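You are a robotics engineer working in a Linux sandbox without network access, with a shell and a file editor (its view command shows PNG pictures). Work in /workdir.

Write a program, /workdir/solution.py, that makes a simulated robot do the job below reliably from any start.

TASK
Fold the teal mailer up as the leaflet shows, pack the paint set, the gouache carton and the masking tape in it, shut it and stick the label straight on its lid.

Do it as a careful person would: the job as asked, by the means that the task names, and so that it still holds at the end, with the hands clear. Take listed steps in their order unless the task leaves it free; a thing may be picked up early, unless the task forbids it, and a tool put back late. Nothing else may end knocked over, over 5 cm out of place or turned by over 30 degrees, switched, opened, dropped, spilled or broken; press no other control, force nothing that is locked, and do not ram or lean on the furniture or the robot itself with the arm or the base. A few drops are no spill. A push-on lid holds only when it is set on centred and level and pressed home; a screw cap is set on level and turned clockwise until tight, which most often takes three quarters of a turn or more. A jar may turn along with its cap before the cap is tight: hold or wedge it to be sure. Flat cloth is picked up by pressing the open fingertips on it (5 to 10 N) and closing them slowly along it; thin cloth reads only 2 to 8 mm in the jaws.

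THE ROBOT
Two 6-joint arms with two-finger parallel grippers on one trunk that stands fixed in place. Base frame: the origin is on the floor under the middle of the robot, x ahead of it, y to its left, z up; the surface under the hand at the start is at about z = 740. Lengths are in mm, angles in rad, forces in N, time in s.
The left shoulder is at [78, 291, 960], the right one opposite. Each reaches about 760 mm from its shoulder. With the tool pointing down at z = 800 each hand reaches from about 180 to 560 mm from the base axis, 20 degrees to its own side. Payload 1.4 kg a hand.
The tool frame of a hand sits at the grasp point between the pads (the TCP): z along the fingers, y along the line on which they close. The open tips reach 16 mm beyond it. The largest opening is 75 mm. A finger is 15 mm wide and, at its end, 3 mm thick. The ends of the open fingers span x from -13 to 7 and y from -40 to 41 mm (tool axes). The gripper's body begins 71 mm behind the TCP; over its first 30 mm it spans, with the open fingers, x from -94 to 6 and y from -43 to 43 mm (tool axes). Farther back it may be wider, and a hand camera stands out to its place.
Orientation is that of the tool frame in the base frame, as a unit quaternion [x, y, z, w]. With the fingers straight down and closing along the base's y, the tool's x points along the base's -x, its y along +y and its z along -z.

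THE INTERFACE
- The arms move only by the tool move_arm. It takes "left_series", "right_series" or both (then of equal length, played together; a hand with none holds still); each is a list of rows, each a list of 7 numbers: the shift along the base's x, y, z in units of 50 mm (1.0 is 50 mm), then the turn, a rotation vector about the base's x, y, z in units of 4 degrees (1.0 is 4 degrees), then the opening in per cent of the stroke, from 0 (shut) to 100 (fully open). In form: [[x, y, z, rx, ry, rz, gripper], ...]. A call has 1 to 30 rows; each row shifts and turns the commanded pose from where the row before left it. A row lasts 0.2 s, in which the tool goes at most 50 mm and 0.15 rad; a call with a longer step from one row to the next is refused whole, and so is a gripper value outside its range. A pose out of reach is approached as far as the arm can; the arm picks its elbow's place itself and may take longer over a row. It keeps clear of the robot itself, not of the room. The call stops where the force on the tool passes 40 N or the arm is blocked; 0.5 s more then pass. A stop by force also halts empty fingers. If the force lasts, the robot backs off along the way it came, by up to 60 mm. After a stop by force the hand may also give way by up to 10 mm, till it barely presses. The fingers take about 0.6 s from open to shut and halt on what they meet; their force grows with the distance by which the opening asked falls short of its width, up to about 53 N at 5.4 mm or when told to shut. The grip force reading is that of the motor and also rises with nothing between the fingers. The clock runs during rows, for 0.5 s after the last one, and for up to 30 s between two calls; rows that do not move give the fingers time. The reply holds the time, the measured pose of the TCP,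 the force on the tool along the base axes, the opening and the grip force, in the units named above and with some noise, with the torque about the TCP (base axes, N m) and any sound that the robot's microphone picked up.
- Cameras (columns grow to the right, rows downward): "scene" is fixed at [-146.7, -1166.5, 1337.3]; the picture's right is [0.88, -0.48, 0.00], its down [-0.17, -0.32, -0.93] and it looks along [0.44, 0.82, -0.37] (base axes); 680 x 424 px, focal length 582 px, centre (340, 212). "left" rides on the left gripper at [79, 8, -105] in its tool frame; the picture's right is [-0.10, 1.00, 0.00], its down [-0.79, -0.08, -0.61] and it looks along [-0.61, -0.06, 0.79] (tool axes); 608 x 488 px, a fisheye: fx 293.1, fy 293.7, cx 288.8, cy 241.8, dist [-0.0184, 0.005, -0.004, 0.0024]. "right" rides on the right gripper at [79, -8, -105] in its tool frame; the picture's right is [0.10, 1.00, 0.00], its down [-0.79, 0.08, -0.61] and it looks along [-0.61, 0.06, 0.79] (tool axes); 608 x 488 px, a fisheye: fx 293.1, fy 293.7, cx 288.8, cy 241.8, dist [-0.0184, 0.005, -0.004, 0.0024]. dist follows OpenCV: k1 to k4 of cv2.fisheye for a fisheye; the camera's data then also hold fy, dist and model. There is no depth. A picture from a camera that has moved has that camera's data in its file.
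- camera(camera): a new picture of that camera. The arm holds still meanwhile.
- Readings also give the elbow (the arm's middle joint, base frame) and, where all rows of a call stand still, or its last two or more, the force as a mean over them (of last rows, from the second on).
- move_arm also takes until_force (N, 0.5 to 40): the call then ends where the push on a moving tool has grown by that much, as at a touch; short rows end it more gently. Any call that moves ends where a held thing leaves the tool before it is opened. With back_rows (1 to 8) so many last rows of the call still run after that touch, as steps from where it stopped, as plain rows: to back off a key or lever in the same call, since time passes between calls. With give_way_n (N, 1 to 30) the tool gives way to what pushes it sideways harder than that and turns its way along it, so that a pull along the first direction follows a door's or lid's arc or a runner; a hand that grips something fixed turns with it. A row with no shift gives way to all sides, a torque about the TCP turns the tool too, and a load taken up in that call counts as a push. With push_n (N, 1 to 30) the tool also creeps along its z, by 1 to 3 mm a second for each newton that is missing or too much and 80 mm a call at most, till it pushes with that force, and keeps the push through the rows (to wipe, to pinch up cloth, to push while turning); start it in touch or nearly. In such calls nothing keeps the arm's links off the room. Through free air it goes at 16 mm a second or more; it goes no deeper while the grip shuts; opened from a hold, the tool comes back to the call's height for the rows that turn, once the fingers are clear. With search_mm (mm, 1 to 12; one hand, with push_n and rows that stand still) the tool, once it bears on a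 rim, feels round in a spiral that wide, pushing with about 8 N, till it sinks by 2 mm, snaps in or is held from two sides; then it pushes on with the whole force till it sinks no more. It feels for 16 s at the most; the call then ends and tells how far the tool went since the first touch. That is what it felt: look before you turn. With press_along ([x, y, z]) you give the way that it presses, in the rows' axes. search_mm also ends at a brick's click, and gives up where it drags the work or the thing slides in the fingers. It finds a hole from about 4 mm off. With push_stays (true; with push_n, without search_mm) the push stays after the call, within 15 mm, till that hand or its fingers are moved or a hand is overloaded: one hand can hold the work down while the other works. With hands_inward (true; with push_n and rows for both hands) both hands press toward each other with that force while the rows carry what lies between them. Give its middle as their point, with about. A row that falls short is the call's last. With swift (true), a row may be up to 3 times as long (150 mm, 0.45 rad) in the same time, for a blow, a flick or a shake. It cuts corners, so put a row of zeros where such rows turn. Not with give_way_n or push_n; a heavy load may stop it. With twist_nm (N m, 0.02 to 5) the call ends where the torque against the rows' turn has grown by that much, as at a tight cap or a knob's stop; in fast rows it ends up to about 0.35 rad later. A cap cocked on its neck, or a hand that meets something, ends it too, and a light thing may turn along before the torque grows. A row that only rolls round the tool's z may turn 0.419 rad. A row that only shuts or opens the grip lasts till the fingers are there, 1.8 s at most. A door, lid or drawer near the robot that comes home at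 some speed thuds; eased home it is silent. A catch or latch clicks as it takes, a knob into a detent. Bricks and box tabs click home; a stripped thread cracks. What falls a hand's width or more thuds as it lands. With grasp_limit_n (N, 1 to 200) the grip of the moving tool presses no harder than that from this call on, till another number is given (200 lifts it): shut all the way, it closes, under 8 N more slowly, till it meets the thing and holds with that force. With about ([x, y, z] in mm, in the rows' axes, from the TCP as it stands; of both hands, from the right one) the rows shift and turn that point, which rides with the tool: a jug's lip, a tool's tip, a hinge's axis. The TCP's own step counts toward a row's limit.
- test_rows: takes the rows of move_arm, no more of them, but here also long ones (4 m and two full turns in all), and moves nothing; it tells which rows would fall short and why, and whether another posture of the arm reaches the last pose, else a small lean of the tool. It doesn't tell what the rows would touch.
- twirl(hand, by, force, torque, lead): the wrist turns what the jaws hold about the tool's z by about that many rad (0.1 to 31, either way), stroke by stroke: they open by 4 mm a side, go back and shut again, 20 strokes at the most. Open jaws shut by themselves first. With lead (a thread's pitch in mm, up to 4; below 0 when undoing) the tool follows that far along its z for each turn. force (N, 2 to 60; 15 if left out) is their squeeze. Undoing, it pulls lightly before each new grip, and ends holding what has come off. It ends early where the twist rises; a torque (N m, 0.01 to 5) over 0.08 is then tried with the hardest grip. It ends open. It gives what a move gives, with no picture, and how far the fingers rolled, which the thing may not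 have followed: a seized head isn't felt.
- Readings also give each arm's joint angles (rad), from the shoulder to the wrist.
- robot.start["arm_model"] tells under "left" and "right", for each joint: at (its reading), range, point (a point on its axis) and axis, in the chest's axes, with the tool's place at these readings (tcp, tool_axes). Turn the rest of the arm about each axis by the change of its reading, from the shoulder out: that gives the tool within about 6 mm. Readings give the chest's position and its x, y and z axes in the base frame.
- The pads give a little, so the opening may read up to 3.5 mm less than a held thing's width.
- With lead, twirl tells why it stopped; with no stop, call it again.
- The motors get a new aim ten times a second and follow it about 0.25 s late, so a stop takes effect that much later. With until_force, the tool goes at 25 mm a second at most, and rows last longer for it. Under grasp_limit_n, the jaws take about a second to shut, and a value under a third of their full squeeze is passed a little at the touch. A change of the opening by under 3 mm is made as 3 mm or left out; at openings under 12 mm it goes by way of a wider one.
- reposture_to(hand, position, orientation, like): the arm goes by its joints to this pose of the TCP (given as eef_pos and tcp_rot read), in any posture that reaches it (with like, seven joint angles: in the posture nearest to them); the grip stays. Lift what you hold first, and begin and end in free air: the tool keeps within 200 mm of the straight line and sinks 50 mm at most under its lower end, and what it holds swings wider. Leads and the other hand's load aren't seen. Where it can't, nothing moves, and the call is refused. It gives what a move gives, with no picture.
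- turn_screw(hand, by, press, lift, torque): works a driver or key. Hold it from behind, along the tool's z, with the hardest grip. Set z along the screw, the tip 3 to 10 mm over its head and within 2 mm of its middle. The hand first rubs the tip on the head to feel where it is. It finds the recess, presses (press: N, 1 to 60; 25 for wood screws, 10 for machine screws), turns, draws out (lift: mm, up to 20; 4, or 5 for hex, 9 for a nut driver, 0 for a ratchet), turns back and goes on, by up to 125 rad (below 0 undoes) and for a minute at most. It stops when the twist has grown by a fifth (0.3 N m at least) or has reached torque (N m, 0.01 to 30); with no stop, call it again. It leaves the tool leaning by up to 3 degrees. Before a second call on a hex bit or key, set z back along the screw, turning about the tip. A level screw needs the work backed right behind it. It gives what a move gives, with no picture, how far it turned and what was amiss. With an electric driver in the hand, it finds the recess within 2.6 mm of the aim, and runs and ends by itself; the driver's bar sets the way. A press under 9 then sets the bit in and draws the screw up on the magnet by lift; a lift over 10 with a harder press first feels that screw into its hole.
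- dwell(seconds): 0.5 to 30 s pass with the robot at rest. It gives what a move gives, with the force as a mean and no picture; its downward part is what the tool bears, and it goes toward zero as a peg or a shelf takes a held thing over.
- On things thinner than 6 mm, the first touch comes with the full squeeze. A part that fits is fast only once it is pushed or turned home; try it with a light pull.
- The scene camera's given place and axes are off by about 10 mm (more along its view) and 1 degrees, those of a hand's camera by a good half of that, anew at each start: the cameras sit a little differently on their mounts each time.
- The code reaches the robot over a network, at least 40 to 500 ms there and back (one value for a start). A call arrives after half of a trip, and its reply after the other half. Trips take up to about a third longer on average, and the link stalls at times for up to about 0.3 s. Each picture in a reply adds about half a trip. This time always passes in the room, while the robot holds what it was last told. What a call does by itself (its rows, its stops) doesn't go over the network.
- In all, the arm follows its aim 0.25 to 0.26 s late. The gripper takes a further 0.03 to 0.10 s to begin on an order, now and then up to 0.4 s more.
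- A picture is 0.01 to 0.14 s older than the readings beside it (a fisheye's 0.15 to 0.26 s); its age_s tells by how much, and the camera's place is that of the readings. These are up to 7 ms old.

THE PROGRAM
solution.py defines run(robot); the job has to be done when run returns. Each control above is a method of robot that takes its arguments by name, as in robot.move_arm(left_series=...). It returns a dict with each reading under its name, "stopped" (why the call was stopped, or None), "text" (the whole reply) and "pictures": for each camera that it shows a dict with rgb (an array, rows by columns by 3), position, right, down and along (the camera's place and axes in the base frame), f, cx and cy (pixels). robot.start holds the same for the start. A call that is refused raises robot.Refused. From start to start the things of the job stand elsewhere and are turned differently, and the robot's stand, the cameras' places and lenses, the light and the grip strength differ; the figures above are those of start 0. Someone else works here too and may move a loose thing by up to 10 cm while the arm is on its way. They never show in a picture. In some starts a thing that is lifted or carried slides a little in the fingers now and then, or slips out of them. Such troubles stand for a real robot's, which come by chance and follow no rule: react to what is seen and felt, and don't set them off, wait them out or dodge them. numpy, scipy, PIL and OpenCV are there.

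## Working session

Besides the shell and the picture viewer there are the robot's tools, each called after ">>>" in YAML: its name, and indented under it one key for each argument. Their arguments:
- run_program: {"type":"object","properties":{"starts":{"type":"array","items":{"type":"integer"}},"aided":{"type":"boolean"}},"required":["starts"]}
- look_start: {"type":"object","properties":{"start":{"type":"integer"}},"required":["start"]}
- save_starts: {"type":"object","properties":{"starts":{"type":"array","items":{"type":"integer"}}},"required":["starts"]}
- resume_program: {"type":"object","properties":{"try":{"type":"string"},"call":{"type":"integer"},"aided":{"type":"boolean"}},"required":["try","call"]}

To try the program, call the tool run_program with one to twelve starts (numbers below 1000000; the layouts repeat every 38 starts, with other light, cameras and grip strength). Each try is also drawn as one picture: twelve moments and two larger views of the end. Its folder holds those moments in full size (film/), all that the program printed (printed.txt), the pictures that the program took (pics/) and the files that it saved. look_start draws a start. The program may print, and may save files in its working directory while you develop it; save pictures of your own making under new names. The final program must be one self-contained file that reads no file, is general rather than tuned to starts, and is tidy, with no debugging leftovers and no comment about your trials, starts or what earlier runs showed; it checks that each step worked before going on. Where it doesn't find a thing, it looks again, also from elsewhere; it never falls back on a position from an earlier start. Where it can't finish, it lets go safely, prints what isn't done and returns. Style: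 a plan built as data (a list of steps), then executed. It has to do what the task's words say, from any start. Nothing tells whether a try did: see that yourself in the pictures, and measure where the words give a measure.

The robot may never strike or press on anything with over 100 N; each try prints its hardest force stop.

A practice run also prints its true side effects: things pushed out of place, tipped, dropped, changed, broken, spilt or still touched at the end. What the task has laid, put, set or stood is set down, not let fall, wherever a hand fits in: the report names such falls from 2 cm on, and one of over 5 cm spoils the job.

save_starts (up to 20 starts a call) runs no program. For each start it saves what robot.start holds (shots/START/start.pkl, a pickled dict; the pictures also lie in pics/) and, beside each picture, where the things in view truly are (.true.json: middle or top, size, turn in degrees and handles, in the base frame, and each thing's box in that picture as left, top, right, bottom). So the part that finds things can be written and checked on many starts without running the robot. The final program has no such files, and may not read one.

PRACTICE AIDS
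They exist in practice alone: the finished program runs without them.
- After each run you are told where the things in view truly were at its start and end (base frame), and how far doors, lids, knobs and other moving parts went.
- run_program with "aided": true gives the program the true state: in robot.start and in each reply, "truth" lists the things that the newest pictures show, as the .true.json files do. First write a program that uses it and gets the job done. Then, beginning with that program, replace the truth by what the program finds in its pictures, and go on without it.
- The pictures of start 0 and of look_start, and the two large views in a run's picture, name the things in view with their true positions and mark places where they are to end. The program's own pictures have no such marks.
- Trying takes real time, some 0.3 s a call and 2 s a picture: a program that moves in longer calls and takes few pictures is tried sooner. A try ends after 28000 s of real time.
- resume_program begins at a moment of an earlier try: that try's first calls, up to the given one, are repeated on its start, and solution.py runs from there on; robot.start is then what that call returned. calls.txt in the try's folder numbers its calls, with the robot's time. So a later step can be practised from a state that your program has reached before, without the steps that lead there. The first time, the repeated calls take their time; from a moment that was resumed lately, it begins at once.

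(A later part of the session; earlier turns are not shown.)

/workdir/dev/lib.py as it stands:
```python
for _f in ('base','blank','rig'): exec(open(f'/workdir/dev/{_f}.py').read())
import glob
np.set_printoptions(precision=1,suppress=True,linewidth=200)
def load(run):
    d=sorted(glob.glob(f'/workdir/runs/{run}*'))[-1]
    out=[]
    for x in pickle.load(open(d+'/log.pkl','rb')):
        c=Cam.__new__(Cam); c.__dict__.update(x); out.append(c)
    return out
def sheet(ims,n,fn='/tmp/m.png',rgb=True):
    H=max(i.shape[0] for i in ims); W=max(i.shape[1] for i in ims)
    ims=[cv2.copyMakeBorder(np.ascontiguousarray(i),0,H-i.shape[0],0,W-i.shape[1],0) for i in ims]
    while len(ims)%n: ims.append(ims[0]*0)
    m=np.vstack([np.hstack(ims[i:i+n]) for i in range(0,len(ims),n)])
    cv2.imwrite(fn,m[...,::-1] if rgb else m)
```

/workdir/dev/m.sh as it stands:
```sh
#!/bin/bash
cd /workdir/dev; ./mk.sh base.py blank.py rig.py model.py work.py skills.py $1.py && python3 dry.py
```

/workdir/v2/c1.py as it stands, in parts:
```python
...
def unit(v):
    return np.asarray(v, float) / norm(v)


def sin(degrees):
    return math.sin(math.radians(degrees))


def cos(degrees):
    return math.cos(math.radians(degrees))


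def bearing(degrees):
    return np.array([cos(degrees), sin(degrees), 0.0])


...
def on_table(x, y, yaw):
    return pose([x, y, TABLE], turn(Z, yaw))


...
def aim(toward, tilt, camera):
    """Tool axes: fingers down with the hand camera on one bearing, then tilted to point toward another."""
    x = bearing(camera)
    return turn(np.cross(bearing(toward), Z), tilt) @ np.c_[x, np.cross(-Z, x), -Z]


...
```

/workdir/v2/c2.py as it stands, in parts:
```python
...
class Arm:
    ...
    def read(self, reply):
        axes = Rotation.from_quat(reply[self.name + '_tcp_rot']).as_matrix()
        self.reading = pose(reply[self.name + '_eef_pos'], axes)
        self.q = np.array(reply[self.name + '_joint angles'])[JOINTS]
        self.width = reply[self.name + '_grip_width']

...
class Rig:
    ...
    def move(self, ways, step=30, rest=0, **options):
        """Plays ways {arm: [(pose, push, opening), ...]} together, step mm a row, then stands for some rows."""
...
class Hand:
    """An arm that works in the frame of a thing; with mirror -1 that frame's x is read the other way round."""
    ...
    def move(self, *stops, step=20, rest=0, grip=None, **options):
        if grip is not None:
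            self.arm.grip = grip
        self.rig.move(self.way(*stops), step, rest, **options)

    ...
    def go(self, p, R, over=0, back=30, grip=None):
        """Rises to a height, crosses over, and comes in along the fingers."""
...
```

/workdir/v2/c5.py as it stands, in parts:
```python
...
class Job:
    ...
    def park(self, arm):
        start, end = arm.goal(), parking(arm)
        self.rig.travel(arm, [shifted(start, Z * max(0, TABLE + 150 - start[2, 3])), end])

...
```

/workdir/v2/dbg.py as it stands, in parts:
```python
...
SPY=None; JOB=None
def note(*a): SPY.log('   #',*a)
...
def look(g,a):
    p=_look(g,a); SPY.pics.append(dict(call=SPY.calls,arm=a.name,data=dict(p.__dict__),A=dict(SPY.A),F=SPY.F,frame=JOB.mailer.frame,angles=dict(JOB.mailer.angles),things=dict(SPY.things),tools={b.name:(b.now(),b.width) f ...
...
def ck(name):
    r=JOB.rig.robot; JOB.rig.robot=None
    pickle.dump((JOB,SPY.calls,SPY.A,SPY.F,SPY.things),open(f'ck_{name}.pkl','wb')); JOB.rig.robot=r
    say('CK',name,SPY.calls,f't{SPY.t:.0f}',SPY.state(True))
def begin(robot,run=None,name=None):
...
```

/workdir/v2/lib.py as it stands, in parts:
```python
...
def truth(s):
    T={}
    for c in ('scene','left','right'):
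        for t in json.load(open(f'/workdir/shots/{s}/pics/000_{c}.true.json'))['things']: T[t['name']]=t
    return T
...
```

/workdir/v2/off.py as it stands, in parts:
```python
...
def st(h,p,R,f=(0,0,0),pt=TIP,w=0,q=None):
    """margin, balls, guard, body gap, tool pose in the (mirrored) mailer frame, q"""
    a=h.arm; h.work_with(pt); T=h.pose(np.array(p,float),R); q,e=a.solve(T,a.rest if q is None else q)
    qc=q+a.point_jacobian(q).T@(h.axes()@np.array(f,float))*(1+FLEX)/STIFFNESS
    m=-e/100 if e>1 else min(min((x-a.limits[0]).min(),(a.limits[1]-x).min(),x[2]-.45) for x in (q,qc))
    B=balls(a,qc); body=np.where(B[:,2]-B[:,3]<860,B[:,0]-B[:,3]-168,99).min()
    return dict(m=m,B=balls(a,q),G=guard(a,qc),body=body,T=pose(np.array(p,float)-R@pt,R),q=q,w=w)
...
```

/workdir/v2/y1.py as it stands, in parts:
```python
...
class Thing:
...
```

```bash
cd /workdir/v2; cat dbg.py dry.py drypatch.py lib.py off.py m.sh t.sh f.sh p.py; for i in 28 27 23 22 21 20 19 18; do echo "--- x$i"; cat x$i.py; done
```

```text
# ================================================================ development harness
import sys,types,pickle,glob,traceback,os,time
np.set_printoptions(precision=1,suppress=True,linewidth=200)
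NAMES={'front wall':'front','back wall':'back','lid':'lid','tuck flap':'flap'}
for s_,n_ in {1:'right',-1:'left'}.items():
    for k_,v_ in {'front ear':'front ear','back ear':'back ear','lid wing':'wing','outer wall':'outer','wall top':'top','inner wall':'inner'}.items(): NAMES[n_+' '+k_]=(v_,s_)
def short(n): return n[:2] if isinstance(n,str) else ''.join(w[0] for w in n[0].split()).upper()+('r' if n[1]>0 else 'l')
HAND_BALLS=np.array([[-4,0,0,10],[-14,0,-22,22],[-25,0,-48,32],[-62,0,-58,24],[-18,20,-85,26],[-18,-20,-85,26],[-70,20,-85,26],[-70,-20,-85,26],[-44,0,-125,32],[-44,0,-166,36],[75,0,-115,22],[45,0,-125,12],[15,0,-125,12]],float)
GUARD=np.array([[0,-3,-4,7,8],[0,-86,-5,-57,11],[0,-2,28,-58,9],[0,-2,-28,-58,9],[0,-38,-6,-132,19],[0,-89,35,-71,7],[0,-85,-38,-86,8],[0,-43,0,-162,34],[0,91,0,-118,7],[0,48,0,-117,7],
  [1,34,-3,-13,29],[2,-1,9,-1,49],[2,-9,-42,71,23],[2,-17,-39,12,26],[1,-30,2,-4,31],[3,-3,7,-10,47],[3,-4,8,22,44],[3,-2,-32,65,32],[3,0,-27,107,37],[3,-12,-30,142,38],[3,-24,-32,178,39],[3,0,0,224,46],[3,-11,3,266,56],[3,-41,-45,212,49]],float)
def _axes(z,x):
    z=unit(z); x=unit(x-z*(x@z)); return np.c_[x,np.cross(z,x),z]
def gap(A,B): return (norm(A[:,None,:3]-B[None,:,:3],axis=2)-A[:,None,3]-B[None,:,3]).min()
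def guard(a,q):
    T,P,A=a.nominal(q); F=np.array([T,pose(P[4],_axes(A[5],A[4])),pose(P[3],_axes(A[4],A[3])),pose(P[3],_axes(P[2]-P[3],A[3]))])[GUARD[:,0].astype(int)]
    return np.c_[np.einsum('kij,kj->ki',F[:,:3,:3],GUARD[:,1:4])+F[:,:3,3],GUARD[:,4]]
def balls(a,q,real=True):
    T=a.actual(q)[0] if real else a.nominal(q)[0]
    return np.c_[apply(T,HAND_BALLS[:,:3]),HAND_BALLS[:,3]]
def hand_points(w):
    P=[]
    for z,x0,t in zip(*[np.interp(np.linspace(15,-57,19),[-57,-40,-20,0,15],v) for v in ([-57,-40,-20,0,15],[-100,-58,-39,-20,-8],[22,16,9,5,3])]):
        for x in np.linspace(x0,5,max(3,int((5-x0)/8))):
            for s in (1,-1): P+=[(x,s*w/2,z),(x,s*(w/2+t),z)]
    P+=[(x,y,z) for x in np.linspace(-94,6,9) for y in np.linspace(-43,43,7) for z in (-63,-90)]
    P+=[(-44+30*math.cos(a),30*math.sin(a),z) for a in np.arange(8)*math.pi/4 for z in (-110,-140,-170,-195)]
    P+=[(x,y,z) for x in (62,88) for y in (-22,0,22) for z in (-98,-130)]
    return np.array(P,float)
from scipy.spatial import cKDTree
import functools
@functools.lru_cache(None)
def cloud(w):
    P=list(hand_points(w))+[(x,y,z) for x in np.linspace(-94,6,11) for y in np.linspace(-43,43,10) for z in (-63,-76,-89,-102) if z in (-63,-102) or x in (-94,6) or abs(y)==43]
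    P+=[(x,y,-122) for x in range(0,70,10) for y in (-10,10)]+[(x,y,z) for x in (62,75,88) for y in (-22,-11,0,11,22) for z in (-98,-114,-130)]
    P+=[(-44+33*cos(a),33*sin(a),z) for a in range(0,360,24) for z in range(-110,-200,-12)]
    P=np.array(P,float); return P,cKDTree(P)
def apart(A,wa,B,wb):
    return cloud(5*round(wa/5))[1].query(apply(inv(A)@B,cloud(5*round(wb/5))[0]),distance_upper_bound=60)[0].min().clip(0,60)-3
def panel_gap(P,angles,name):
    L=apply(inv(panel_pose(name,angles)),P); a=np.array(PANELS[name][3],float); d=np.roll(a,-1,0)-a; r=L[:,None,:2]-a
    t=np.clip((r*d).sum(2)/(d*d).sum(1),0,1); e=norm(r-t[...,None]*d,axis=2).min(1)
    cross=((r[...,1]<0)!=(r[...,1]<d[:,1]))&(r[...,0]<d[:,0]*r[...,1]/(d[:,1]+1e-9)); e[cross.sum(1)%2==1]=0
    return np.hypot(e,np.maximum(np.abs(L[:,2]-1.5)-1.5,0))
def clear(T,w,angles,skip=25,below=12):
    H=hand_points(w); P=apply(T,H[H[:,2]<15-skip])
    d={short(n):panel_gap(P,angles,n).min() for n in PANELS}; d['table']=P[:,2].min()
    return {n:round(v) for n,v in sorted(d.items(),key=lambda t:t[1])[:3] if v<below}
class Spy:
    def __init__(s,robot):
        s.robot=robot; s.start=robot.start; s.calls=0; s.A={}; s.F=None; s.things={}; s.shown={}; s.t=0; s.see(robot.start); s.file=open('trace.txt','w'); s.warn={}; s.pics=[]; s.sounds=[]
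    def see(s,r):
        s.t=r.get('time',s.t); s.last=r
        for t in r.get('truth') or []:
            n=t['name'].replace('teal mailer ',''); s.things[n]=t
            if n in NAMES and 'now' in t: s.A[NAMES[n]]=t['now']
            if n=='teal mailer': s.F=t
    def state(s,full=False):
        d={short(n):round(v) for n,v in s.A.items()}
        if s.F: d['@']=(*[round(c) for c in s.F['centre']],round(s.F['yaw']),round(s.F.get('tilt',0)))
        o=' '.join(f'{k}={v}'.replace(' ','') for k,v in d.items() if (v if full else v!=s.shown.get(k,0))); s.shown=d; return o
    def log(s,*a): print(*a,file=s.file,flush=True)
    def __getattr__(s,name):
        if name=='Refused': return s.robot.Refused
        def call(**kw):
            r=getattr(s.robot,name)(**kw); s.calls+=1; s.see(r); return r
        return call
SPY=None; JOB=None
def note(*a): SPY.log('   #',*a)
def say(*a): print(*a); SPY.log('   ##',*a)
_row=Arm.row; _send=Rig.send; _look=Rig.look
def row(a,T,push,grip):
    r=_row(a,T,push,grip); a.__dict__.setdefault('_rows',[]).append((a.target,a.target+a.bend,grip)); return r
def send(g,rows,options):
    n=max(map(len,rows.values())); Q=[a.__dict__.pop('_rows',None) or [(a.target,a.target+a.bend,a.grip)]*n for a in g.arms]; w=[]
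    gs=min(apart(*[v for a,q in zip(g.arms,Q) for v in (a.actual(q[i][0])[0],q[i][2])]) for i in range(n)); gc=min(gap(*(guard(a,q[i][1]) for a,q in zip(g.arms,Q))) for i in range(n))
    if gs<10 or gc<10: w.append(f'GAP{gs:.0f}/{gc:.0f}')
    for a,q in zip(g.arms,Q):
        if a.name+'_series' not in rows: continue
        qc=np.array([x[1] for x in q]); lim=np.minimum(qc-a.limits[0],a.limits[1]-qc).min(0)
        if lim.min()<.02: w.append(f'{a.name[0]}JOINT{lim.argmin()}')
        B=np.concatenate([balls(a,x,False) for x in qc])
        if 'DRY' in globals() and JOB.mailer.frame is not None:
            Fi=inv(JOB.mailer.frame); A=JOB.mailer.angles; hits={}
            for i,x in enumerate(q):
                T=Fi@a.actual(x[0])[0]
                for k,v in clear(T,x[2],A,0 if TRAVEL else 35,12 if TRAVEL else 3).items(): hits[k]=min(hits.get(k,(99,)),(v,i))
                G=guard(a,x[0])[10:]; P=apply(Fi,G[:,:3]); v=min([(panel_gap(P,A,k)-G[:,3]).min() for k in PANELS]+[(P[:,2]-G[:,3]).min()])
                if v<10: hits['arm']=min(hits.get('arm',(99,)),(round(v),i))
            if hits: w.append(a.name[0]+'HIT '+' '.join(f'{k}:{v}@{i}' for k,(v,i) in hits.items()))
        if ((B[:,0]-B[:,3]<165)&(B[:,2]-B[:,3]<860)).any(): w.append(a.name[0]+'BODY')
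    try:
        r=_send(g,rows,options)
        if r: w.append(f'HALT{r}')
        return r
    except Trouble as e: w.append('STOP '+str(e)); raise
    finally:
        F=JOB.mailer.frame if JOB.mailer.frame is not None else np.eye(4); o=[]
        for a in g.arms:
            if a.name+'_series' not in rows: continue
            T=inv(F)@a.now(); p=apply(T,a.point); e=p-apply(inv(F)@a.goal(),a.point); f=F[:3,:3].T@a.push
            i=lambda v:','.join(f'{x:.0f}' for x in v)
            o.append(f'{a.name[0].upper()} {i(p)} e{i(e)}'+(f' f{i(f)}' if norm(f) else '')+f' w{a.width:.0f}')
            c=clear(T,a.width,SPY.A or JOB.mailer.angles,below=4)
            if c: o.append('!'+','.join(c))
        snd=[l for l in SPY.last['text'].split('\n') if 'sound' in l.lower() or 'heard' in l.lower()]
        SPY.log(SPY.calls,*o,'|',SPY.state(),*w,*snd)
        if w: SPY.warn[SPY.calls]=w
def look(g,a):
    p=_look(g,a); SPY.pics.append(dict(call=SPY.calls,arm=a.name,data=dict(p.__dict__),A=dict(SPY.A),F=SPY.F,frame=JOB.mailer.frame,angles=dict(JOB.mailer.angles),things=dict(SPY.things),tools={b.name:(b.now(),b.width) for b in g.arms})); return p
TRAVEL=False; _travel=Rig.travel
def travel(g,*a,**k):
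    global TRAVEL
    TRAVEL=True
    try: _travel(g,*a,**k)
    finally: TRAVEL=False
Rig.travel=travel
Arm.row=row; Rig.send=send; Rig.look=look
_m=types.ModuleType('sol'); sys.modules['sol']=_m
for _k,_v in list(globals().items()):
    if isinstance(_v,type) and _v.__module__==Arm.__module__ and _v is not Arm: setattr(_m,_k,_v); _v.__module__='sol'
_m.Arm=Arm; Arm.__module__='sol'
def ck(name):
    r=JOB.rig.robot; JOB.rig.robot=None
    pickle.dump((JOB,SPY.calls,SPY.A,SPY.F,SPY.things),open(f'ck_{name}.pkl','wb')); JOB.rig.robot=r
    say('CK',name,SPY.calls,f't{SPY.t:.0f}',SPY.state(True))
def begin(robot,run=None,name=None):
    global SPY,JOB
    SPY=Spy(robot)
    if run:
        JOB,SPY.calls,SPY.A,SPY.F,SPY.things=pickle.load(open(glob.glob(f'/workdir/runs/{run}_*/ck_{name}.pkl')[0],'rb')); JOB.rig.robot=SPY; SPY.state(); JOB.calls0=SPY.calls
        if 'DRY' in globals(): robot.bind(JOB); SPY.A={}
    else:
        JOB=Job(SPY)
        if 'DRY' in globals(): robot.bind(JOB)
    return JOB
def run(robot):
    try: experiment(robot)
    except Trouble as e: say('TROUBLE',e)
    except Exception: say(traceback.format_exc()[-900:])
    finally:
        if SPY:
            say('END',SPY.calls,f't{SPY.t:.0f}',SPY.state(True),list(SPY.warn)); pickle.dump(SPY.pics,open('pics.pkl','wb'))
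def true_frame(): return on_table(*SPY.F['centre'][:2],SPY.F['yaw'])
def cheat(angles=True):
    if "DRY" in globals() and SPY.calls>JOB.calls0: return
    JOB.mailer.frame=JOB.gauge@true_frame()
    if angles: JOB.mailer.angles.update(SPY.A)
"""Kinematic dry run of ../solution.py"""
import sys,os,pickle,numpy as np
src=open('/workdir/solution.py').read(); ns={'__name__':'solx'}
os.makedirs('/tmp/dry',exist_ok=True); os.chdir('/tmp/dry')
exec(compile(src,'/workdir/solution.py','exec'),ns); ns['DRY']=True
Rot=ns['Rotation']; st=pickle.load(open('/workdir/shots/11/start.pkl','rb')); st.pop('truth',None)
class Mock:
    start=st; t=0
    def bind(s,job): s.g=job.rig
    def reply(s):
        r=dict(time=round(s.t,1),stopped=None,text='',truth=[],pictures=st['pictures'])
        for a in s.g.arms:
            h=a.name; q=a.target+a.bend*ns['FLEX']/(1+ns['FLEX']); T=a.nominal(q)[0]
            r[h+'_eef_pos']=T[:3,3]; r[h+'_tcp_rot']=Rot.from_matrix(T[:3,:3]).as_quat(); r[h+'_joint angles']=np.insert(q,2,0)
            r[h+'_grip_width']=a.grip; r[h+'_force']=[0,0,0]; r[h+'_grip_force']=0; r[h+'_ft_torque']=[0,0,0]
        return r
    def move_arm(s,left_series=None,right_series=None,**kw):
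        s.t+=.7+.2*len(left_series or right_series); return s.reply()
    def camera(s,camera): return s.reply()
    Refused=KeyError
    def reposture_to(s,**k): return s.reply()
    def dwell(s,seconds): return s.reply()
exec(open('/workdir/v2/drypatch.py').read(),ns)
ns['run'](Mock())
def _vb(self,arm,picture):
    self.mailer.frame=on_table(424,25,-67); self.survey.views.append((arm,arm.q,None,0,np.zeros(6)))
Job.view_blank=_vb
Job.sight=lambda s,*a,**k:None
import glob,pickle,json,sys,time
for _f in ('c1','c2','c3'): exec(open(f'/workdir/v2/{_f}.py').read())
np.set_printoptions(precision=1,suppress=True,linewidth=200)
def start(s): return pickle.load(open(f'/workdir/shots/{s}/start.pkl','rb'))
def truth(s):
    T={}
    for c in ('scene','left','right'):
        for t in json.load(open(f'/workdir/shots/{s}/pics/000_{c}.true.json'))['things']: T[t['name']]=t
    return T
def sheet(ims,n,fn='/tmp/m.png'):
    H=max(i.shape[0] for i in ims); W=max(i.shape[1] for i in ims)
    ims=[cv2.copyMakeBorder(np.ascontiguousarray(i),0,H-i.shape[0],0,W-i.shape[1],0) for i in ims]
    while len(ims)%n: ims.append(ims[0]*0)
    cv2.imwrite(fn,np.vstack([np.hstack(ims[i:i+n]) for i in range(0,len(ims),n)])[...,::-1])
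import glob,pickle,json,sys,time,os
os.makedirs('/tmp/dry',exist_ok=True); os.chdir('/tmp/dry')
for _f in sorted(glob.glob('/workdir/v2/c[0-9].py'))+['/workdir/v2/dbg.py']: exec(compile(open(_f).read(),_f,'exec'))
def load(run,name): return pickle.load(open(glob.glob(f'/workdir/runs/{run}_*/ck_{name}.pkl')[0],'rb'))[0]
def pics(run):
    out=pickle.load(open(glob.glob(f'/workdir/runs/{run}_*/pics.pkl')[0],'rb'))
    for d in out: d['p']=Picture.__new__(Picture); d['p'].__dict__.update(d['data'])
    return out
def start(s): return pickle.load(open(f'/workdir/shots/{s}/start.pkl','rb'))
def truth(s):
    T={}
    for c in ('scene','left','right'):
        for t in json.load(open(f'/workdir/shots/{s}/pics/000_{c}.true.json'))['things']: T[t['name']]=t
    return T
def sheet(ims,n,fn='/tmp/m.png'):
    H=max(i.shape[0] for i in ims); W=max(i.shape[1] for i in ims)
    ims=[cv2.copyMakeBorder(np.ascontiguousarray(i),0,H-i.shape[0],0,W-i.shape[1],0) for i in ims]
    while len(ims)%n: ims.append(ims[0]*0)
    cv2.imwrite(fn,np.vstack([np.hstack(ims[i:i+n]) for i in range(0,len(ims),n)])[...,::-1])
import itertools
ST=start(13); RIG=Rig(type('R',(),{'start':ST}))
def hands(F,side=1):
    m=Mailer(); m.frame=F; near,far=RIG.arms[::-side]
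    return Hand(RIG,near,m,side),Hand(RIG,far,m,side)
def st(h,p,R,f=(0,0,0),pt=TIP,w=0,q=None):
    """margin, balls, guard, body gap, tool pose in the (mirrored) mailer frame, q"""
    a=h.arm; h.work_with(pt); T=h.pose(np.array(p,float),R); q,e=a.solve(T,a.rest if q is None else q)
    qc=q+a.point_jacobian(q).T@(h.axes()@np.array(f,float))*(1+FLEX)/STIFFNESS
    m=-e/100 if e>1 else min(min((x-a.limits[0]).min(),(a.limits[1]-x).min(),x[2]-.45) for x in (q,qc))
    B=balls(a,qc); body=np.where(B[:,2]-B[:,3]<860,B[:,0]-B[:,3]-168,99).min()
    return dict(m=m,B=balls(a,q),G=guard(a,qc),body=body,T=pose(np.array(p,float)-R@pt,R),q=q,w=w)
def cl(s,A,skip=25):
    c=clear(s['T'],s['w'],A,skip,99); return min([(v,k) for k,v in c.items()]+[(99,'')])
def path(h,stops):
    """stops: (angles,p,R,f,pt,w)"""
    out=[]; q=None
    for A,*x in stops: s=st(h,*x,q=q); q=s['q']; s['A']=A; out.append(s)
    return out
def report(P,skip=25): return dict(m=round(min(s['m'] for s in P),2),body=round(min(s['body'] for s in P)),cl=[cl(s,s['A'],skip) for s in P])
def pair(s,P): return min(apart(s['T'],s['w'],x['T'],x['w']) for x in P),min(gap(s['G'],x['G']) for x in P)
def search(cases,p,f,tilts=(0,15,30,45,55),towards=range(0,360,20),cams=range(0,360,45),n=6,pt=TIP,w=0,skip=25):
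    """cases: (hand, path of the other hand)"""
    out=[]
    for tilt in tilts:
        for to in (towards if tilt else [0]):
            for cam in cams:
                R=aim(to,tilt,to+cam); s=dict(T=pose(np.array(p,float)-R@pt,R),w=w)
                c=min(cl(s,x['A'],skip) for x in cases[0][1][::2]+cases[0][1][-1:])
                if c[0]<3: continue
                r=[]
                for h,P in cases:
                    s=st(h,p,R,f,pt,w); r.append((s['m'],s['body'],*pair(s,P)))
                    if s['m']<.08: break
                r=np.min(r,0)
                if r[0]>=.08: out.append((min(r[1]+10,r[2],r[3],c[0]+8,40)+10*min(r[0],.5),(to,tilt,(to+cam)%360),r.round(2).tolist(),c))
    for x in sorted(out,key=lambda x:-x[0])[:n]: print(round(x[0]),x[1],'m%.2f body%.0f gap%.0f guard%.0f'%tuple(x[2]),x[3])
def face(name,A,x,r,off=-3):
    """a point off the outer face of a panel (flat coordinates) and its normal"""
    P=panel_pose(name,A); return apply(P,[x,r,off]),P[:3,2]
#!/bin/bash
cd /workdir/v2; cat c[0-9].py dbg.py $1.py > ../solution.py; [ -z "$2" ] && python3 dry.py
#!/bin/bash
# t.sh [from-call [to-call]] : trace of the newest run
d=$(ls -d /workdir/runs/${3}* | tail -1); awk -v a=${1:-0} -v b=${2:-99999} '/^[0-9]/{n=$1} n>=a&&n<=b&&!/##/{ if ($1=="#") printf " %s", $0; else printf "\n%s", $0 }' $d/trace.txt | tr -s ' '; echo
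#!/bin/bash
# the end views of the newest run -> /tmp/m.png
d=$(ls -d /workdir/runs/${1}* | tail -1); python3 -c "
import cv2
im=cv2.imread('$d/film.png'); cv2.imwrite('/tmp/m.png',im[600:])"
import sys
exec(open('/workdir/v2/off.py').read())
run=sys.argv[1]; P=pics(run); sel=eval(sys.argv[2]) if len(sys.argv)>2 else range(len(P))
crop=eval(sys.argv[3]) if len(sys.argv)>3 else None
ims=[P[i]['p'].rgb for i in sel]
if crop: ims=[cv2.resize(i[crop[1]:crop[3],crop[0]:crop[2]],None,fx=crop[4],fy=crop[4],interpolation=cv2.INTER_CUBIC) for i in ims]
sheet(ims,min(len(ims),int(sys.argv[4]) if len(sys.argv)>4 else 2)); print([P[i]['call'] for i in sel])
--- x28
exec(open('/workdir/v2/y1.py').read())
def experiment(robot):
    j=begin(robot,'098','flap'); j.mailer.angles.update(lid=-37,flap=88); let_go(j.hands(-1)[0],36,50); j.park(j.rig.right); cheat()
    put(j,'gouache carton',*pick(j,'gouache carton',8),5,6); cheat(); nudge(j,0,-22,22); cheat()
    put(j,'paint set',*pick(j,'paint set',22),-18,-12); cheat()
    put(j,'masking tape',*pick(j,'masking tape',8),43,-12)
    b=j.hands(1)[1]; b.go(np.array([-230,-20,110.]),b.goal()[1],back=0); cheat(); ck('packed')
    shut3(j); ck('shut')
--- x27
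exec(open('/workdir/v2/y1.py').read())
def experiment(robot):
    j=begin(robot,'102','shut'); cheat(); _,h=j.hands(-1); R=aim(0,20,180)
    h.go(np.array([0,-38,95.]),R,back=10,grip=0)
    for z,f in ((75,1),(64,2),(59,3),(58,5),(57,8),(56,12),(55,18)): h.move(([0,-42,z],R,-f*Z),step=4,rest=3)
    h.move(([0,-42,55],R,-18*Z),rest=28); ck('down')
    for z in (58,61,64,70,100): h.move(([0,-42,z],R),step=4,rest=4)
    ck('shut')
--- x23
exec(open('/workdir/v2/y1.py').read())
def experiment(robot):
    j=begin(robot,'095','cl'); h=j.hands(-1)[1]; A=j.mailer.angles
    def at(a,f):
        p,n,up=spot('flap',{'back':A['back'],'lid':a-A['back'],'flap':f},18,-30); return p+1.5*n,turn(X,a+f-90)@aim(0,25,180)
    h.move(h.goal(),step=8)
    for s in ((70,45),(50,85),(35,115),(25,135),(20,150)): h.move(at(*s),step=12)
    for k in range(5): h.move(h.goal(),rest=24)
    h.move(at(35,115),at(50,90),step=12,rest=1); let_go(h,40,70)
    for k in range(4): h.move(h.goal(),rest=24)
    ck('flap')
--- x22
exec(open('/workdir/v2/y1.py').read())
def experiment(robot):
    j=begin(robot,'096','packed'); j.mailer.angles.update(lid=-31,flap=75); b=j.hands(1)[1]; b.go(np.array([-230,-20,110.]),b.goal()[1],back=0); j.park(j.rig.left); cheat()
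    lower(j); ck('low'); cheat(); tuck(j); j.rig.look(j.rig.left); j.rig.look(j.rig.right); ck('shut')
--- x21
exec(open('/workdir/v2/y1.py').read())
def experiment(robot):
    j=begin(robot,'095','flap'); j.mailer.angles.update(lid=-31,flap=75); let_go(j.hands(-1)[0],36,50); j.park(j.rig.right); cheat()
    put(j,'gouache carton',*pick(j,'gouache carton',8),-27,8); cheat(); nudge(j,-27,-20,22); ck('carton'); cheat()
    put(j,'paint set',*pick(j,'paint set',14),36,-10); ck('paint'); cheat()
    put(j,'masking tape',*pick(j,'masking tape',8),-42,-10); j.rig.look(j.rig.left); ck('packed')
    for name in ('gouache carton','paint set','masking tape'): say(name,apply(inv(true_frame()),SPY.things[name]['centre']),SPY.things[name]['yaw'])
--- x20
exec(open('/workdir/v2/y1.py').read())
def experiment(robot):
    j=begin(robot,'093','w2'); cheat(); clamp(j,-1); ck('cl'); flap(j,j.hands(-1)[1]); ck('flap'); let_go(j.hands(-1)[0],36,50); cheat()
    rest_on_wall(j,-1); ck('rest'); cheat(); close(j); j.hands(-1)[0].withdraw(60); j.rig.look(j.rig.left); j.rig.look(j.rig.right); ck('end')
--- x19
exec(open('/workdir/v2/y1.py').read())
def experiment(robot):
    j=begin(robot,'092','w1'); h,L=j.hands(1); cheat(); let_go(L,40,60); j.park(h.arm); L.go(np.array([-120,-40,170.]),lean(-10,20),back=0); cheat()
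    clamp(j,-1); L=j.hands(-1)[0]; shove(j,L,on_table(375,20,-90)); let_go(L,40,60); L.go(np.array([200,-20,150.]),lean(25,10),back=0); cheat(); ck('c')
    topgrip(j,1); ck('t2'); cheat(); wing(j,-1); ck('w2'); clamp(j,-1); ck('cl'); flap(j,j.hands(-1)[1]); ck('flap')
--- x18
exec(open('/workdir/v2/y1.py').read())
def experiment(robot):
    j=begin(robot,'080','held'); back2(j); h,L=j.hands(1)
    slide(j,L,on_table(410,30,-90)); ck('slid')
    ear(j,h,1,'front'); ck('e1'); j.mailer.angles['back']=68; ear(j,h,1,'back',150); j.mailer.angles['back']=58; ck('e2'); drag(j,h,1); ck('drag')
    L.move((PIN,PR),step=8); L.move((PIN,PR),grip=36,rest=3); L.withdraw(70); L,h=j.hands(-1); j.mailer.angles['front']=82
    ear(j,L,-1,'front'); ck('e3'); ear(j,L,-1,'back'); ck('e4'); stand(j,L); ck('stood')
    under(j,-1); roll(j,-1)
```

```bash
cd /workdir/v2; ls ../runs | tail -5; ./f.sh 104; python3 - <<'E'
exec(open('lib.py').read())
T=truth(11)
for k,v in T.items():
    if 'teal mailer ' not in k: print(k,{a:b for a,b in v.items() if a not in('name','box')})
E
```

```text
100_start11
101_start11
102_start11
103_start11
104_start11
teal mailer {'centre': [424.0, 25.0, 741.0], 'size': [186.0, 113.0, 3.0], 'yaw': -67.0, 'tilt': 0, 'foot_top_z': [740.0, 743.0]}
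paint set {'centre': [518.0, 330.0, 750.0], 'size': [72.0, 54.0, 21.0], 'yaw': 20.0, 'tilt': 0, 'foot_top_z': [740.0, 761.0]}
gouache carton {'centre': [405.0, 340.0, 751.0], 'size': [92.0, 28.0, 22.0], 'yaw': 161.0, 'tilt': 0, 'foot_top_z': [740.0, 762.0]}
masking tape {'centre': [441.0, 507.0, 749.0], 'size': [50.0, 50.0, 19.0], 'yaw': 161.0, 'tilt': 0, 'foot_top_z': [740.0, 759.0]}
label {'centre': [473.0, -305.0, 815.0], 'size': [80.0, 66.0, 0.0], 'yaw': -85.0, 'tilt': 0, 'foot_top_z': [815.0, 816.0]}
sienna watercolour pan {'centre': [393.0, -558.0, 752.0], 'size': [19.0, 30.0, 12.0], 'yaw': -91.0, 'tilt': 0, 'foot_top_z': [746.0, 758.0]}
lime watercolour pan {'centre': [457.0, -557.0, 752.0], 'size': [19.0, 30.0, 12.0], 'yaw': -84.0, 'tilt': 0, 'foot_top_z': [746.0, 758.0]}
rose watercolour pan {'centre': [393.0, -603.0, 752.0], 'size': [19.0, 30.0, 12.0], 'yaw': -90.0, 'tilt': 0, 'foot_top_z': [746.0, 758.0]}
label feeder {'centre': [523.0, -301.0, 777.0], 'size': [120.0, 118.0, 75.0], 'yaw': -85.0, 'tilt': 0, 'foot_top_z': [740.0, 815.0]}
grey watercolour pan {'centre': [457.0, -605.0, 752.0], 'size': [19.0, 30.0, 12.0], 'yaw': -93.0, 'tilt': 0, 'foot_top_z': [746.0, 758.0]}
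```

View /tmp/m.png

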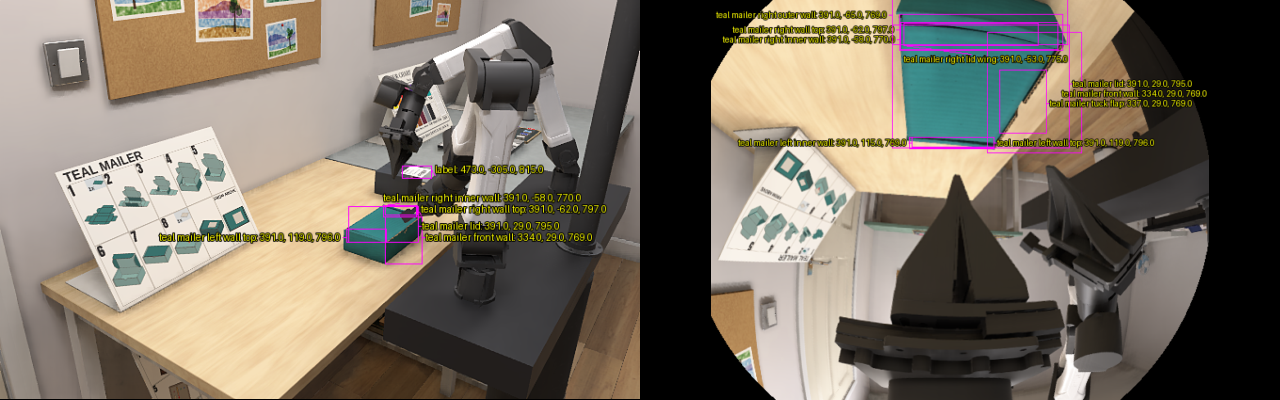

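```bash
cd /workdir/v2; cat > x29.py <<'E'
exec(open('/workdir/v2/y1.py').read())
def experiment(robot):
    j=begin(robot,'104','shut'); rig=j.rig; j.park(rig.left); j.park(rig.right); ck('parked')
    t=SPY.things['label']; F=j.gauge@on_table(*t['centre'][:2],t['yaw']); h=Hand(rig,rig.right,Thing(F))
    h.go(np.array([0,-40,130.]),aim(90,10,270),200,back=0,grip=75); rig.look(rig.right)
    h.go(np.array([60,-60,110.]),aim(150,40,330),back=0); rig.look(rig.right)
    h.go(np.array([0,0,130.]),aim(0,0,180),back=0); rig.look(rig.right)
    h.go(np.array([-20,-40,100.]),aim(0,20,180),back=0); rig.look(rig.right)
E
./m.sh x29; grep 'GAP\|JOI\|BODY\|HIT\|TROU' /tmp/dry/trace.txt
```

```text
CK parked 418 t9 @=(391,29,741,-90,0)
END 426 t24 @=(391,29,741,-90,0) []
```

>>> resume_program:
  try: "104_start11"
  call: 416
  aided: true

```text
start 11: the program ran to its end; ended at 928 s after 10 calls; force stops 0; side effects: none; picture: runs/105_start11/film.png
truly, at the start (base frame, mm): teal mailer middle [424.0, 25.0, 741.0], turned -67.0 degrees; paint set middle [518.0, 330.0, 750.0], turned 20.0 degrees; teal mailer inside top [428.0, 27.0, 743.0], turned -67.0 degrees; gouache carton middle [405.0, 340.0, 751.0], turned 161.0 degrees; masking tape middle [441.0, 507.0, 749.0], turned 161.0 degrees; label middle [473.0, -305.0, 815.0], turned -85.0 degrees; teal mailer left inner wall middle [353.0, 193.0, 741.0], turned to 0.0 degrees (shut 90.0, open 0.0); sienna watercolour pan middle [393.0, -558.0, 752.0], turned -91.0 degrees; teal mailer left wall top middle [365.0, 165.0, 741.0], turned to 0.0 degrees (shut 90.0, open 0.0); teal mailer left outer wall middle [377.0, 136.0, 741.0], turned to -0.0 degrees (shut 90.0, open 0.0); lime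 watercolour pan middle [457.0, -557.0, 752.0], turned -84.0 degrees; rose watercolour pan middle [393.0, -603.0, 752.0], turned -90.0 degrees; teal mailer left front ear middle [303.0, 98.0, 741.0], turned to -0.0 degrees (shut 90.0, open 0.0); label feeder middle [523.0, -301.0, 777.0], turned -85.0 degrees; teal mailer left back ear middle [455.0, 163.0, 741.0], turned to 0.0 degrees (shut 90.0, open 0.0); grey watercolour pan middle [457.0, -605.0, 752.0], turned -93.0 degrees
truly, at the end (base frame, mm): teal mailer middle [391.0, 29.0, 741.0], turned -90.0 degrees; paint set middle [380.0, 59.0, 753.0], turned -89.0 degrees; gouache carton middle [431.0, 29.0, 754.0], turned 90.0 degrees; masking tape middle [381.0, -8.0, 752.0], turned 120.0 degrees; label middle [473.0, -305.0, 815.0], turned -85.0 degrees; label feeder middle [523.0, -301.0, 777.0], turned -85.0 degrees; teal mailer right wall top middle [391.0, -62.0, 797.0], turned to 82.8 degrees (shut 90.0, open 0.0); teal mailer right outer wall middle [391.0, -65.0, 769.0], turned to 89.5 degrees (shut 90.0, open 0.0); teal mailer right inner wall middle [391.0, -58.0, 770.0], turned to 96.4 degrees (shut 90.0, open 0.0); teal mailer right lid wing middle [391.0, -53.0, 775.0], turned to 91.7 degrees (shut 90.0, open 0.0); teal mailer left wall top middle [391.0, 119.0, 796.0], turned to 92.8 degrees (shut 90.0, open 0.0); teal mailer left front ear middle [359.0, 119.0, 768.0], turned to 89.5 degrees (shut 90.0, open 0.0); lime watercolour pan middle [457.0, -557.0, 752.0], turned -84.0 degrees; sienna watercolour pan middle [393.0, -558.0, 752.0], turned -91.0 degrees; teal mailer left outer wall middle [391.0, 122.0, 769.0], turned to 89.5 degrees (shut 90.0, open 0.0); teal mailer lid middle [391.0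, 29.0, 795.0], turned to 90.5 degrees (shut 90.0, open 0.0)
truly, parts that move: teal mailer left inner wall turns from 90 (shut) to 0 (open) degrees: 0 at the start, 0 to 86.5 on the way, 86.5 at the end; teal mailer left wall top turns from 90 (shut) to 0 (open) degrees: 0 at the start, 0 to 94.1 on the way, 92.8 at the end; teal mailer left outer wall turns from 90 (shut) to 0 (open) degrees: -0 at the start, -0 to 89.6 on the way, 89.5 at the end; teal mailer left front ear turns from 90 (shut) to 0 (open) degrees: -0 at the start, -0 to 89.5 on the way, 89.5 at the end; teal mailer left back ear turns from 90 (shut) to 0 (open) degrees: 0 at the start, 0 to 89.5 on the way, 89.5 at the end; teal mailer right lid wing turns from 90 (shut) to 0 (open) degrees: 91.8 at the start, 91.7 to 91.8 on the way, 91.7 at the end; teal mailer front wall turns from 90 (shut) to 0 (open) degrees: 90.5 at the start, 88.8 to 90.5 on the way, 89.1 at the end; teal mailer tuck flap turns from 90 (shut) to 0 (open) degrees: 88.5 at the start, 88.4 to 117.4 on the way, 89 at the end
CK parked 418 t912 Il=86 Tl=93 Ol=90 FEl=90 BEl=90 FEr=90 Wl=98 fr=89 ba=91 Or=90 li=90 BEr=90 Tr=83 Wr=92 Ir=96 fl=89 @=(391,29,741,-90,0)
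END 426 t927 Il=86 Tl=93 Ol=90 FEl=90 BEl=90 FEr=90 Wl=98 fr=89 ba=91 Or=90 li=90 BEr=90 Tr=83 Wr=92 Ir=96 fl=89 @=(391,29,741,-90,0) []
```

```bash
cd /workdir/v2; python3 p.py 105
```

```text
[420, 422, 424, 426]
```

View /tmp/m.png

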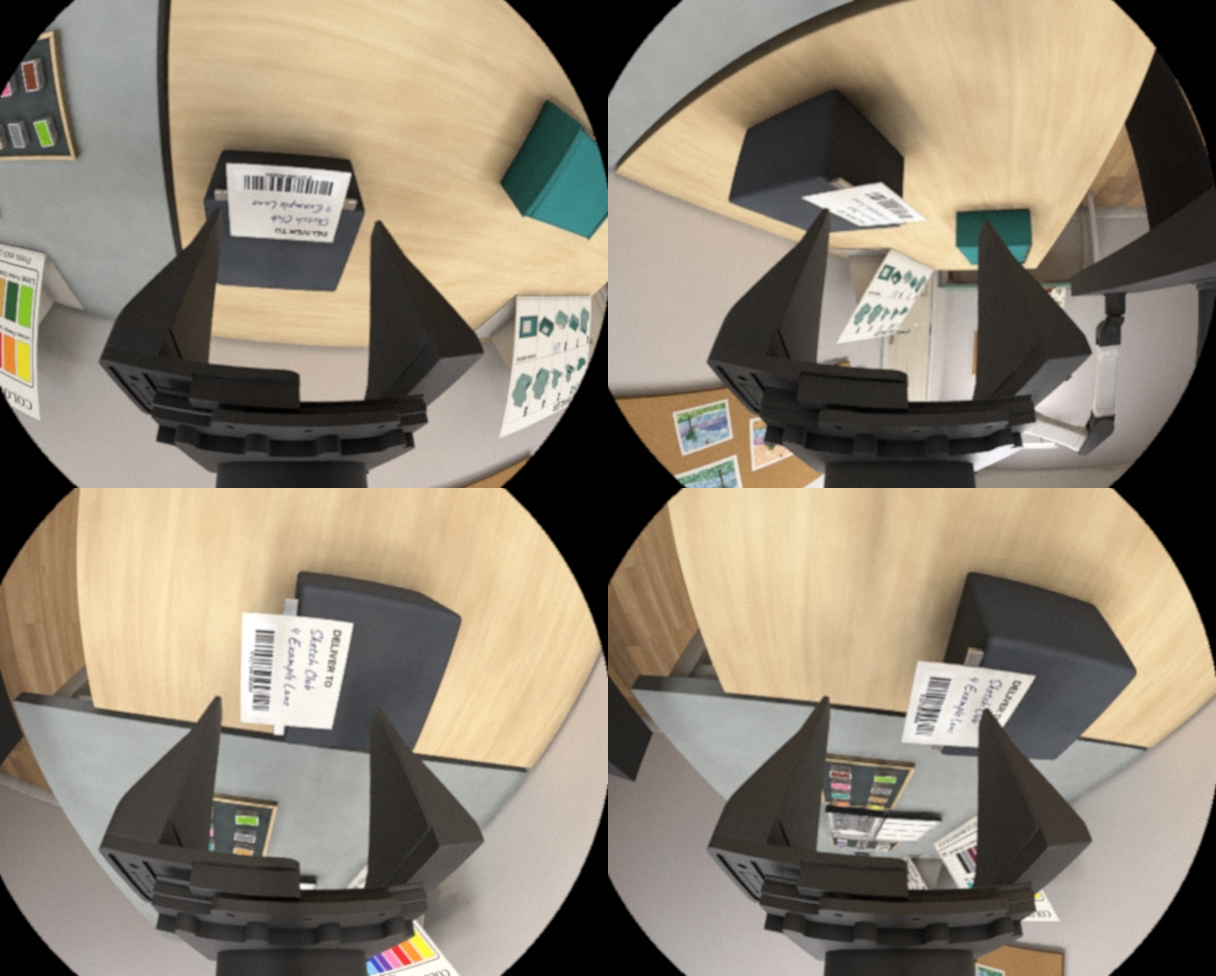

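```bash
cd /workdir/v2; cat > /tmp/a.py <<'E'
exec(open('/workdir/v2/off.py').read())
def LR(az,pitch,roll):
    z=bearing(90+az)*cos(pitch)-Z*sin(pitch); x=roll*unit(np.cross(z,Z)); return np.c_[x,np.cross(z,x),z]
seen=[]
for s in range(38):
    T=truth(s)
    if 'label' not in T: print(s,'none'); continue
    t=T['label']; F=on_table(*t['centre'][:2],t['yaw']); h=Hand(RIG,RIG.right,type('T',(),{'frame':F}))
    o=[]
    for az in (0,30,60,90):
        w=''
        for pitch in (0,15,30,45,60):
            r=[st(h,[{0:0,30:25,60:28,90:28}[az],-20,75],LR(az,pitch,roll)) for roll in (1,-1)]
            ok=[x['m']>.08 and x['body']>0 for x in r]
            w+='.+-#'[ok[0]+2*ok[1]]
        o.append(w)
    print(s,t['centre'][:2],t['yaw'],*o)
for cx,cy in ((390,30),(420,0),(450,-50),(450,50)):
    h=Hand(RIG,RIG.right,type('T',(),{'frame':on_table(cx,cy,-90)})); o=[]
    for az in (0,30,60,90):
        w=''
        for pitch in (0,15,30,45,60):
            r=[st(h,[{0:0,30:25,60:28,90:28}[az],-20,63],LR(az,pitch,roll)) for roll in (1,-1)]
            ok=[x['m']>.08 and x['body']>0 for x in r]
            w+='.+-#'[ok[0]+2*ok[1]]
        o.append(w)
    print(cx,cy,*o)
E
python3 /tmp/a.py
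```

```text
0 [513.0, -452.0] -80.0 .-#-- .---- ..... .....
1 [580.0, -297.0] -111.0 .#### .-### .#--- .----
2 [456.0, -281.0] -65.0 ..### .---- ..--- ....-
3 [401.0, -458.0] -108.0 ..### .---- .---- ...--
4 [452.0, -267.0] -125.0 .++++ ..### ..### .----
5 [484.0, -357.0] -74.0 .-### .---- ...-- .....
6 [486.0, -448.0] -98.0 ..### .---- .---- .....
7 [330.0, -360.0] -68.0 ...-- ..--- ..--- ...+-
8 [319.0, -498.0] -65.0 ...-- ...-- ....- .....
9 [312.0, -317.0] -113.0 ...+# ....# ...-- ...--
10 [358.0, -238.0] -122.0 .++++ ...+# ...-# .----
11 [473.0, -305.0] -85.0 ..### .#--- .---- ....-
12 [447.0, -337.0] -80.0 ..### .---- ..--- ....-
13 [300.0, -432.0] -77.0 ...-- ...-- ...-- ....#
14 [545.0, -421.0] -80.0 .#### ----- ..... .....
15 [428.0, -431.0] -77.0 .---- .---- ...-- .....
16 [517.0, -345.0] -63.0 .#--- .---- ..... .....
17 [433.0, -482.0] -120.0 ..### .-#-- .---- ...--
18 [382.0, -344.0] -63.0 .---- .---- ...-- ....-
19 [376.0, -400.0] -100.0 ...## ..--- .---- ...--
20 [342.0, -421.0] -70.0 ..--- .---- ...-- ....#
21 [374.0, -454.0] -112.0 ...## ..--- .---- ...--
22 [424.0, -365.0] -128.0 .++++ ..-## .---- .----
23 [358.0, -337.0] -67.0 ..--- .---- ..--- ....-
24 [439.0, -332.0] -77.0 ..### .---- ..--- ....-
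25 [446.0, -528.0] -53.0 .---- ..... ..... .....
26 [578.0, -307.0] -95.0 .#### .##-- ----- .....
27 [328.0, -534.0] -81.0 ...-- ...-- ....- .....
28 [403.0, -427.0] -127.0 ..+## ..-## .---- .----
29 [481.0, -413.0] -95.0 ..### .---- .---- ....-
30 [515.0, -353.0] -97.0 ..### .---- .---- ....-
31 [473.0, -345.0] -82.0 ..### .---- ..--- ....-
32 [451.0, -386.0] -73.0 .---- .---- ...-- .....
33 [456.0, -259.0] -112.0 .+#++ ..### .---- .----
34 [534.0, -320.0] -115.0 .+### ..### .#--- .----
35 [551.0, -470.0] -56.0 ----- ..... ..... .....
36 [498.0, -370.0] -68.0 .---- .---- ....- .....
37 [345.0, -411.0] -123.0 ...+# ...-# ...-- ...--
390 30 ..+++ ..### ..### .----
420 0 .#+++ ..### .-### .----
450 -50 .++++ ..### .-#-- .----
450 50 .#+++ .+### .-### .----
```

```bash
cd /workdir/v2; cat >> y1.py <<'E'
def LR(az,pitch,roll):
    z=bearing(90+az)*cos(pitch)-Z*sin(pitch); x=roll*unit(np.cross(z,Z)); return np.c_[x,np.cross(z,x),z]
def lab(): t=SPY.things['label']; note('label',t['centre'],t['yaw'],t.get('tilt'),t['size'],t['foot_top_z'])
E
cat > x29.py <<'E'
exec(open('/workdir/v2/y1.py').read())
def experiment(robot):
    j=begin(robot,'105','parked'); rig=j.rig
    t=SPY.things['label']; F=j.gauge@on_table(*t['centre'][:2],t['yaw']); h=Hand(rig,rig.right,Thing(F)); L=Hand(rig,rig.left,Thing(F))
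    R=LR(0,45,-1); p=np.array([0,-21,73.])
    h.go(p-R[:,2]*50,R,200,back=0,grip=44); rig.look(rig.right)
    L.go(np.array([-170,-20,120.]),aim(0,35,180),200,back=0,grip=75)
    h.move((p,R),step=8,rest=2); rig.look(rig.right); rig.look(rig.left); lab()
    h.move((p,R),grip=0,rest=6); rig.look(rig.right); rig.look(rig.left); lab(); ck('pinched')
    h.move((p+[0,3,25],R),step=5,rest=1); rig.look(rig.left); lab()
    h.move((p+[0,3,70],R),step=5,rest=1); rig.look(rig.right); rig.look(rig.left); lab(); ck('lifted')
E
./m.sh x29; grep 'GAP\|JOI\|BODY\|HIT\|TROU' /tmp/dry/trace.txt
```

```text
CK pinched 427 t14 @=(391,29,741,-90,0)
CK lifted 432 t19 @=(391,29,741,-90,0)
END 432 t19 @=(391,29,741,-90,0) []
```

>>> resume_program:
  try: "105_start11"
  call: 418
  aided: true

```text
start 11: the program ran to its end; ended at 927 s after 7 calls; force stops 1, the hardest at 44 N; side effects: pc label is still touched; picture: runs/106_start11/film.png
truly, at the start (base frame, mm): teal mailer middle [424.0, 25.0, 741.0], turned -67.0 degrees; paint set middle [518.0, 330.0, 750.0], turned 20.0 degrees; teal mailer inside top [428.0, 27.0, 743.0], turned -67.0 degrees; gouache carton middle [405.0, 340.0, 751.0], turned 161.0 degrees; masking tape middle [441.0, 507.0, 749.0], turned 161.0 degrees; label middle [473.0, -305.0, 815.0], turned -85.0 degrees; teal mailer left inner wall middle [353.0, 193.0, 741.0], turned to 0.0 degrees (shut 90.0, open 0.0); sienna watercolour pan middle [393.0, -558.0, 752.0], turned -91.0 degrees; teal mailer left wall top middle [365.0, 165.0, 741.0], turned to 0.0 degrees (shut 90.0, open 0.0); teal mailer left outer wall middle [377.0, 136.0, 741.0], turned to -0.0 degrees (shut 90.0, open 0.0); lime watercolour pan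 middle [457.0, -557.0, 752.0], turned -84.0 degrees; rose watercolour pan middle [393.0, -603.0, 752.0], turned -90.0 degrees; teal mailer left front ear middle [303.0, 98.0, 741.0], turned to -0.0 degrees (shut 90.0, open 0.0); label feeder middle [523.0, -301.0, 777.0], turned -85.0 degrees; teal mailer left back ear middle [455.0, 163.0, 741.0], turned to 0.0 degrees (shut 90.0, open 0.0); grey watercolour pan middle [457.0, -605.0, 752.0], turned -93.0 degrees
truly, at the end (base frame, mm): label middle [476.0, -305.0, 823.0], turned -85.0 degrees; label feeder middle [524.0, -301.0, 777.0], turned -85.0 degrees; teal mailer right wall top middle [391.0, -62.0, 797.0], turned to 82.8 degrees (shut 90.0, open 0.0); teal mailer right outer wall middle [391.0, -65.0, 769.0], turned to 89.5 degrees (shut 90.0, open 0.0); teal mailer right lid wing middle [391.0, -53.0, 775.0], turned to 91.7 degrees (shut 90.0, open 0.0); teal mailer right inner wall middle [391.0, -58.0, 770.0], turned to 96.4 degrees (shut 90.0, open 0.0); teal mailer lid middle [391.0, 29.0, 795.0], turned to 90.5 degrees (shut 90.0, open 0.0); teal mailer back wall middle [447.0, 29.0, 769.0], turned to 91.3 degrees (shut 90.0, open 0.0); teal mailer tuck flap middle [337.0, 29.0, 769.0], turned to 89.0 degrees (shut 90.0, open 0.0); teal mailer front wall middle [334.0, 29.0, 769.0], turned to 89.1 degrees (shut 90.0, open 0.0); teal mailer left wall top middle [391.0, 119.0, 796.0], turned to 92.8 degrees (shut 90.0, open 0.0); lime watercolour pan middle [457.0, -557.0, 752.0], turned -84.0 degrees; teal mailer left outer wall middle [391.0, 122.0, 769.0], turned to 89.5 degrees (shut 90.0, open 0.0); grey watercolour pan middle [457.0, -605.0, 752.0], turned -93.0 degrees; rose watercolour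 pan middle [393.0, -603.0, 752.0], turned -90.0 degrees; small pan tray middle [425.0, -627.0, 745.0], turned -90.0 degrees
truly, parts that move: teal mailer left inner wall turns from 90 (shut) to 0 (open) degrees: 0 at the start, 0 to 86.5 on the way, 86.5 at the end; teal mailer left wall top turns from 90 (shut) to 0 (open) degrees: 0 at the start, 0 to 92.8 on the way, 92.8 at the end; teal mailer left outer wall turns from 90 (shut) to 0 (open) degrees: -0 at the start, -0 to 89.5 on the way, 89.5 at the end; teal mailer left front ear turns from 90 (shut) to 0 (open) degrees: -0 at the start, -0 to 89.5 on the way, 89.5 at the end; teal mailer left back ear turns from 90 (shut) to 0 (open) degrees: 0 at the start, 0 to 0 on the way, 0 at the end; teal mailer front wall turns from 90 (shut) to 0 (open) degrees: 89.1 at the start, 89.1 to 89.1 on the way, 89.1 at the end; teal mailer tuck flap turns from 90 (shut) to 0 (open) degrees: 89 at the start, 89 to 89 on the way, 89 at the end; teal mailer right wall top turns from 90 (shut) to 0 (open) degrees: 82.8 at the start, 82.8 to 82.8 on the way, 82.8 at the end
TROUBLE a move was cut short: stopped in row 1 (right hand): the force on the tool passed its limit at 44 N (the readings are from after the stop); the commanded pose is now the measured one
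END 425 t927 Il=86 Tl=93 Ol=90 FEl=90 BEl=90 FEr=90 Wl=98 fr=89 ba=91 Or=90 li=90 BEr=90 Tr=83 Wr=92 Ir=96 fl=89 @=(391,29,741,-90,0) [425]
```

```bash
cd /workdir/v2; ./t.sh; python3 p.py 106 "range(8)" "(104,40,504,340,1)" 3
```

```text
419 R 340,7,109 e-1,-1,1 w44 | 
421 L 173,34,119 e3,-1,-1 w75 | 
422 R 339,44,73 e-0,1,0 w44 | # label [473.0, -305.0, 815.0] -85.0 0 [80.0, 66.0, 0.0] [815.0, 816.0]
425 R 339,47,83 e0,0,0 w0 | STOP a move was cut short: stopped in row 1 (right hand): the force on the tool passed its limit at 44 N (the readings are from after the stop); the commanded pose is now the measured oneTraceback (most recent call last):
  File "/workdir/v2/p.py", line 5, in <module>
    ims=[P[i]['p'].rgb for i in sel]
         ~^^^
IndexError: list index out of range
```

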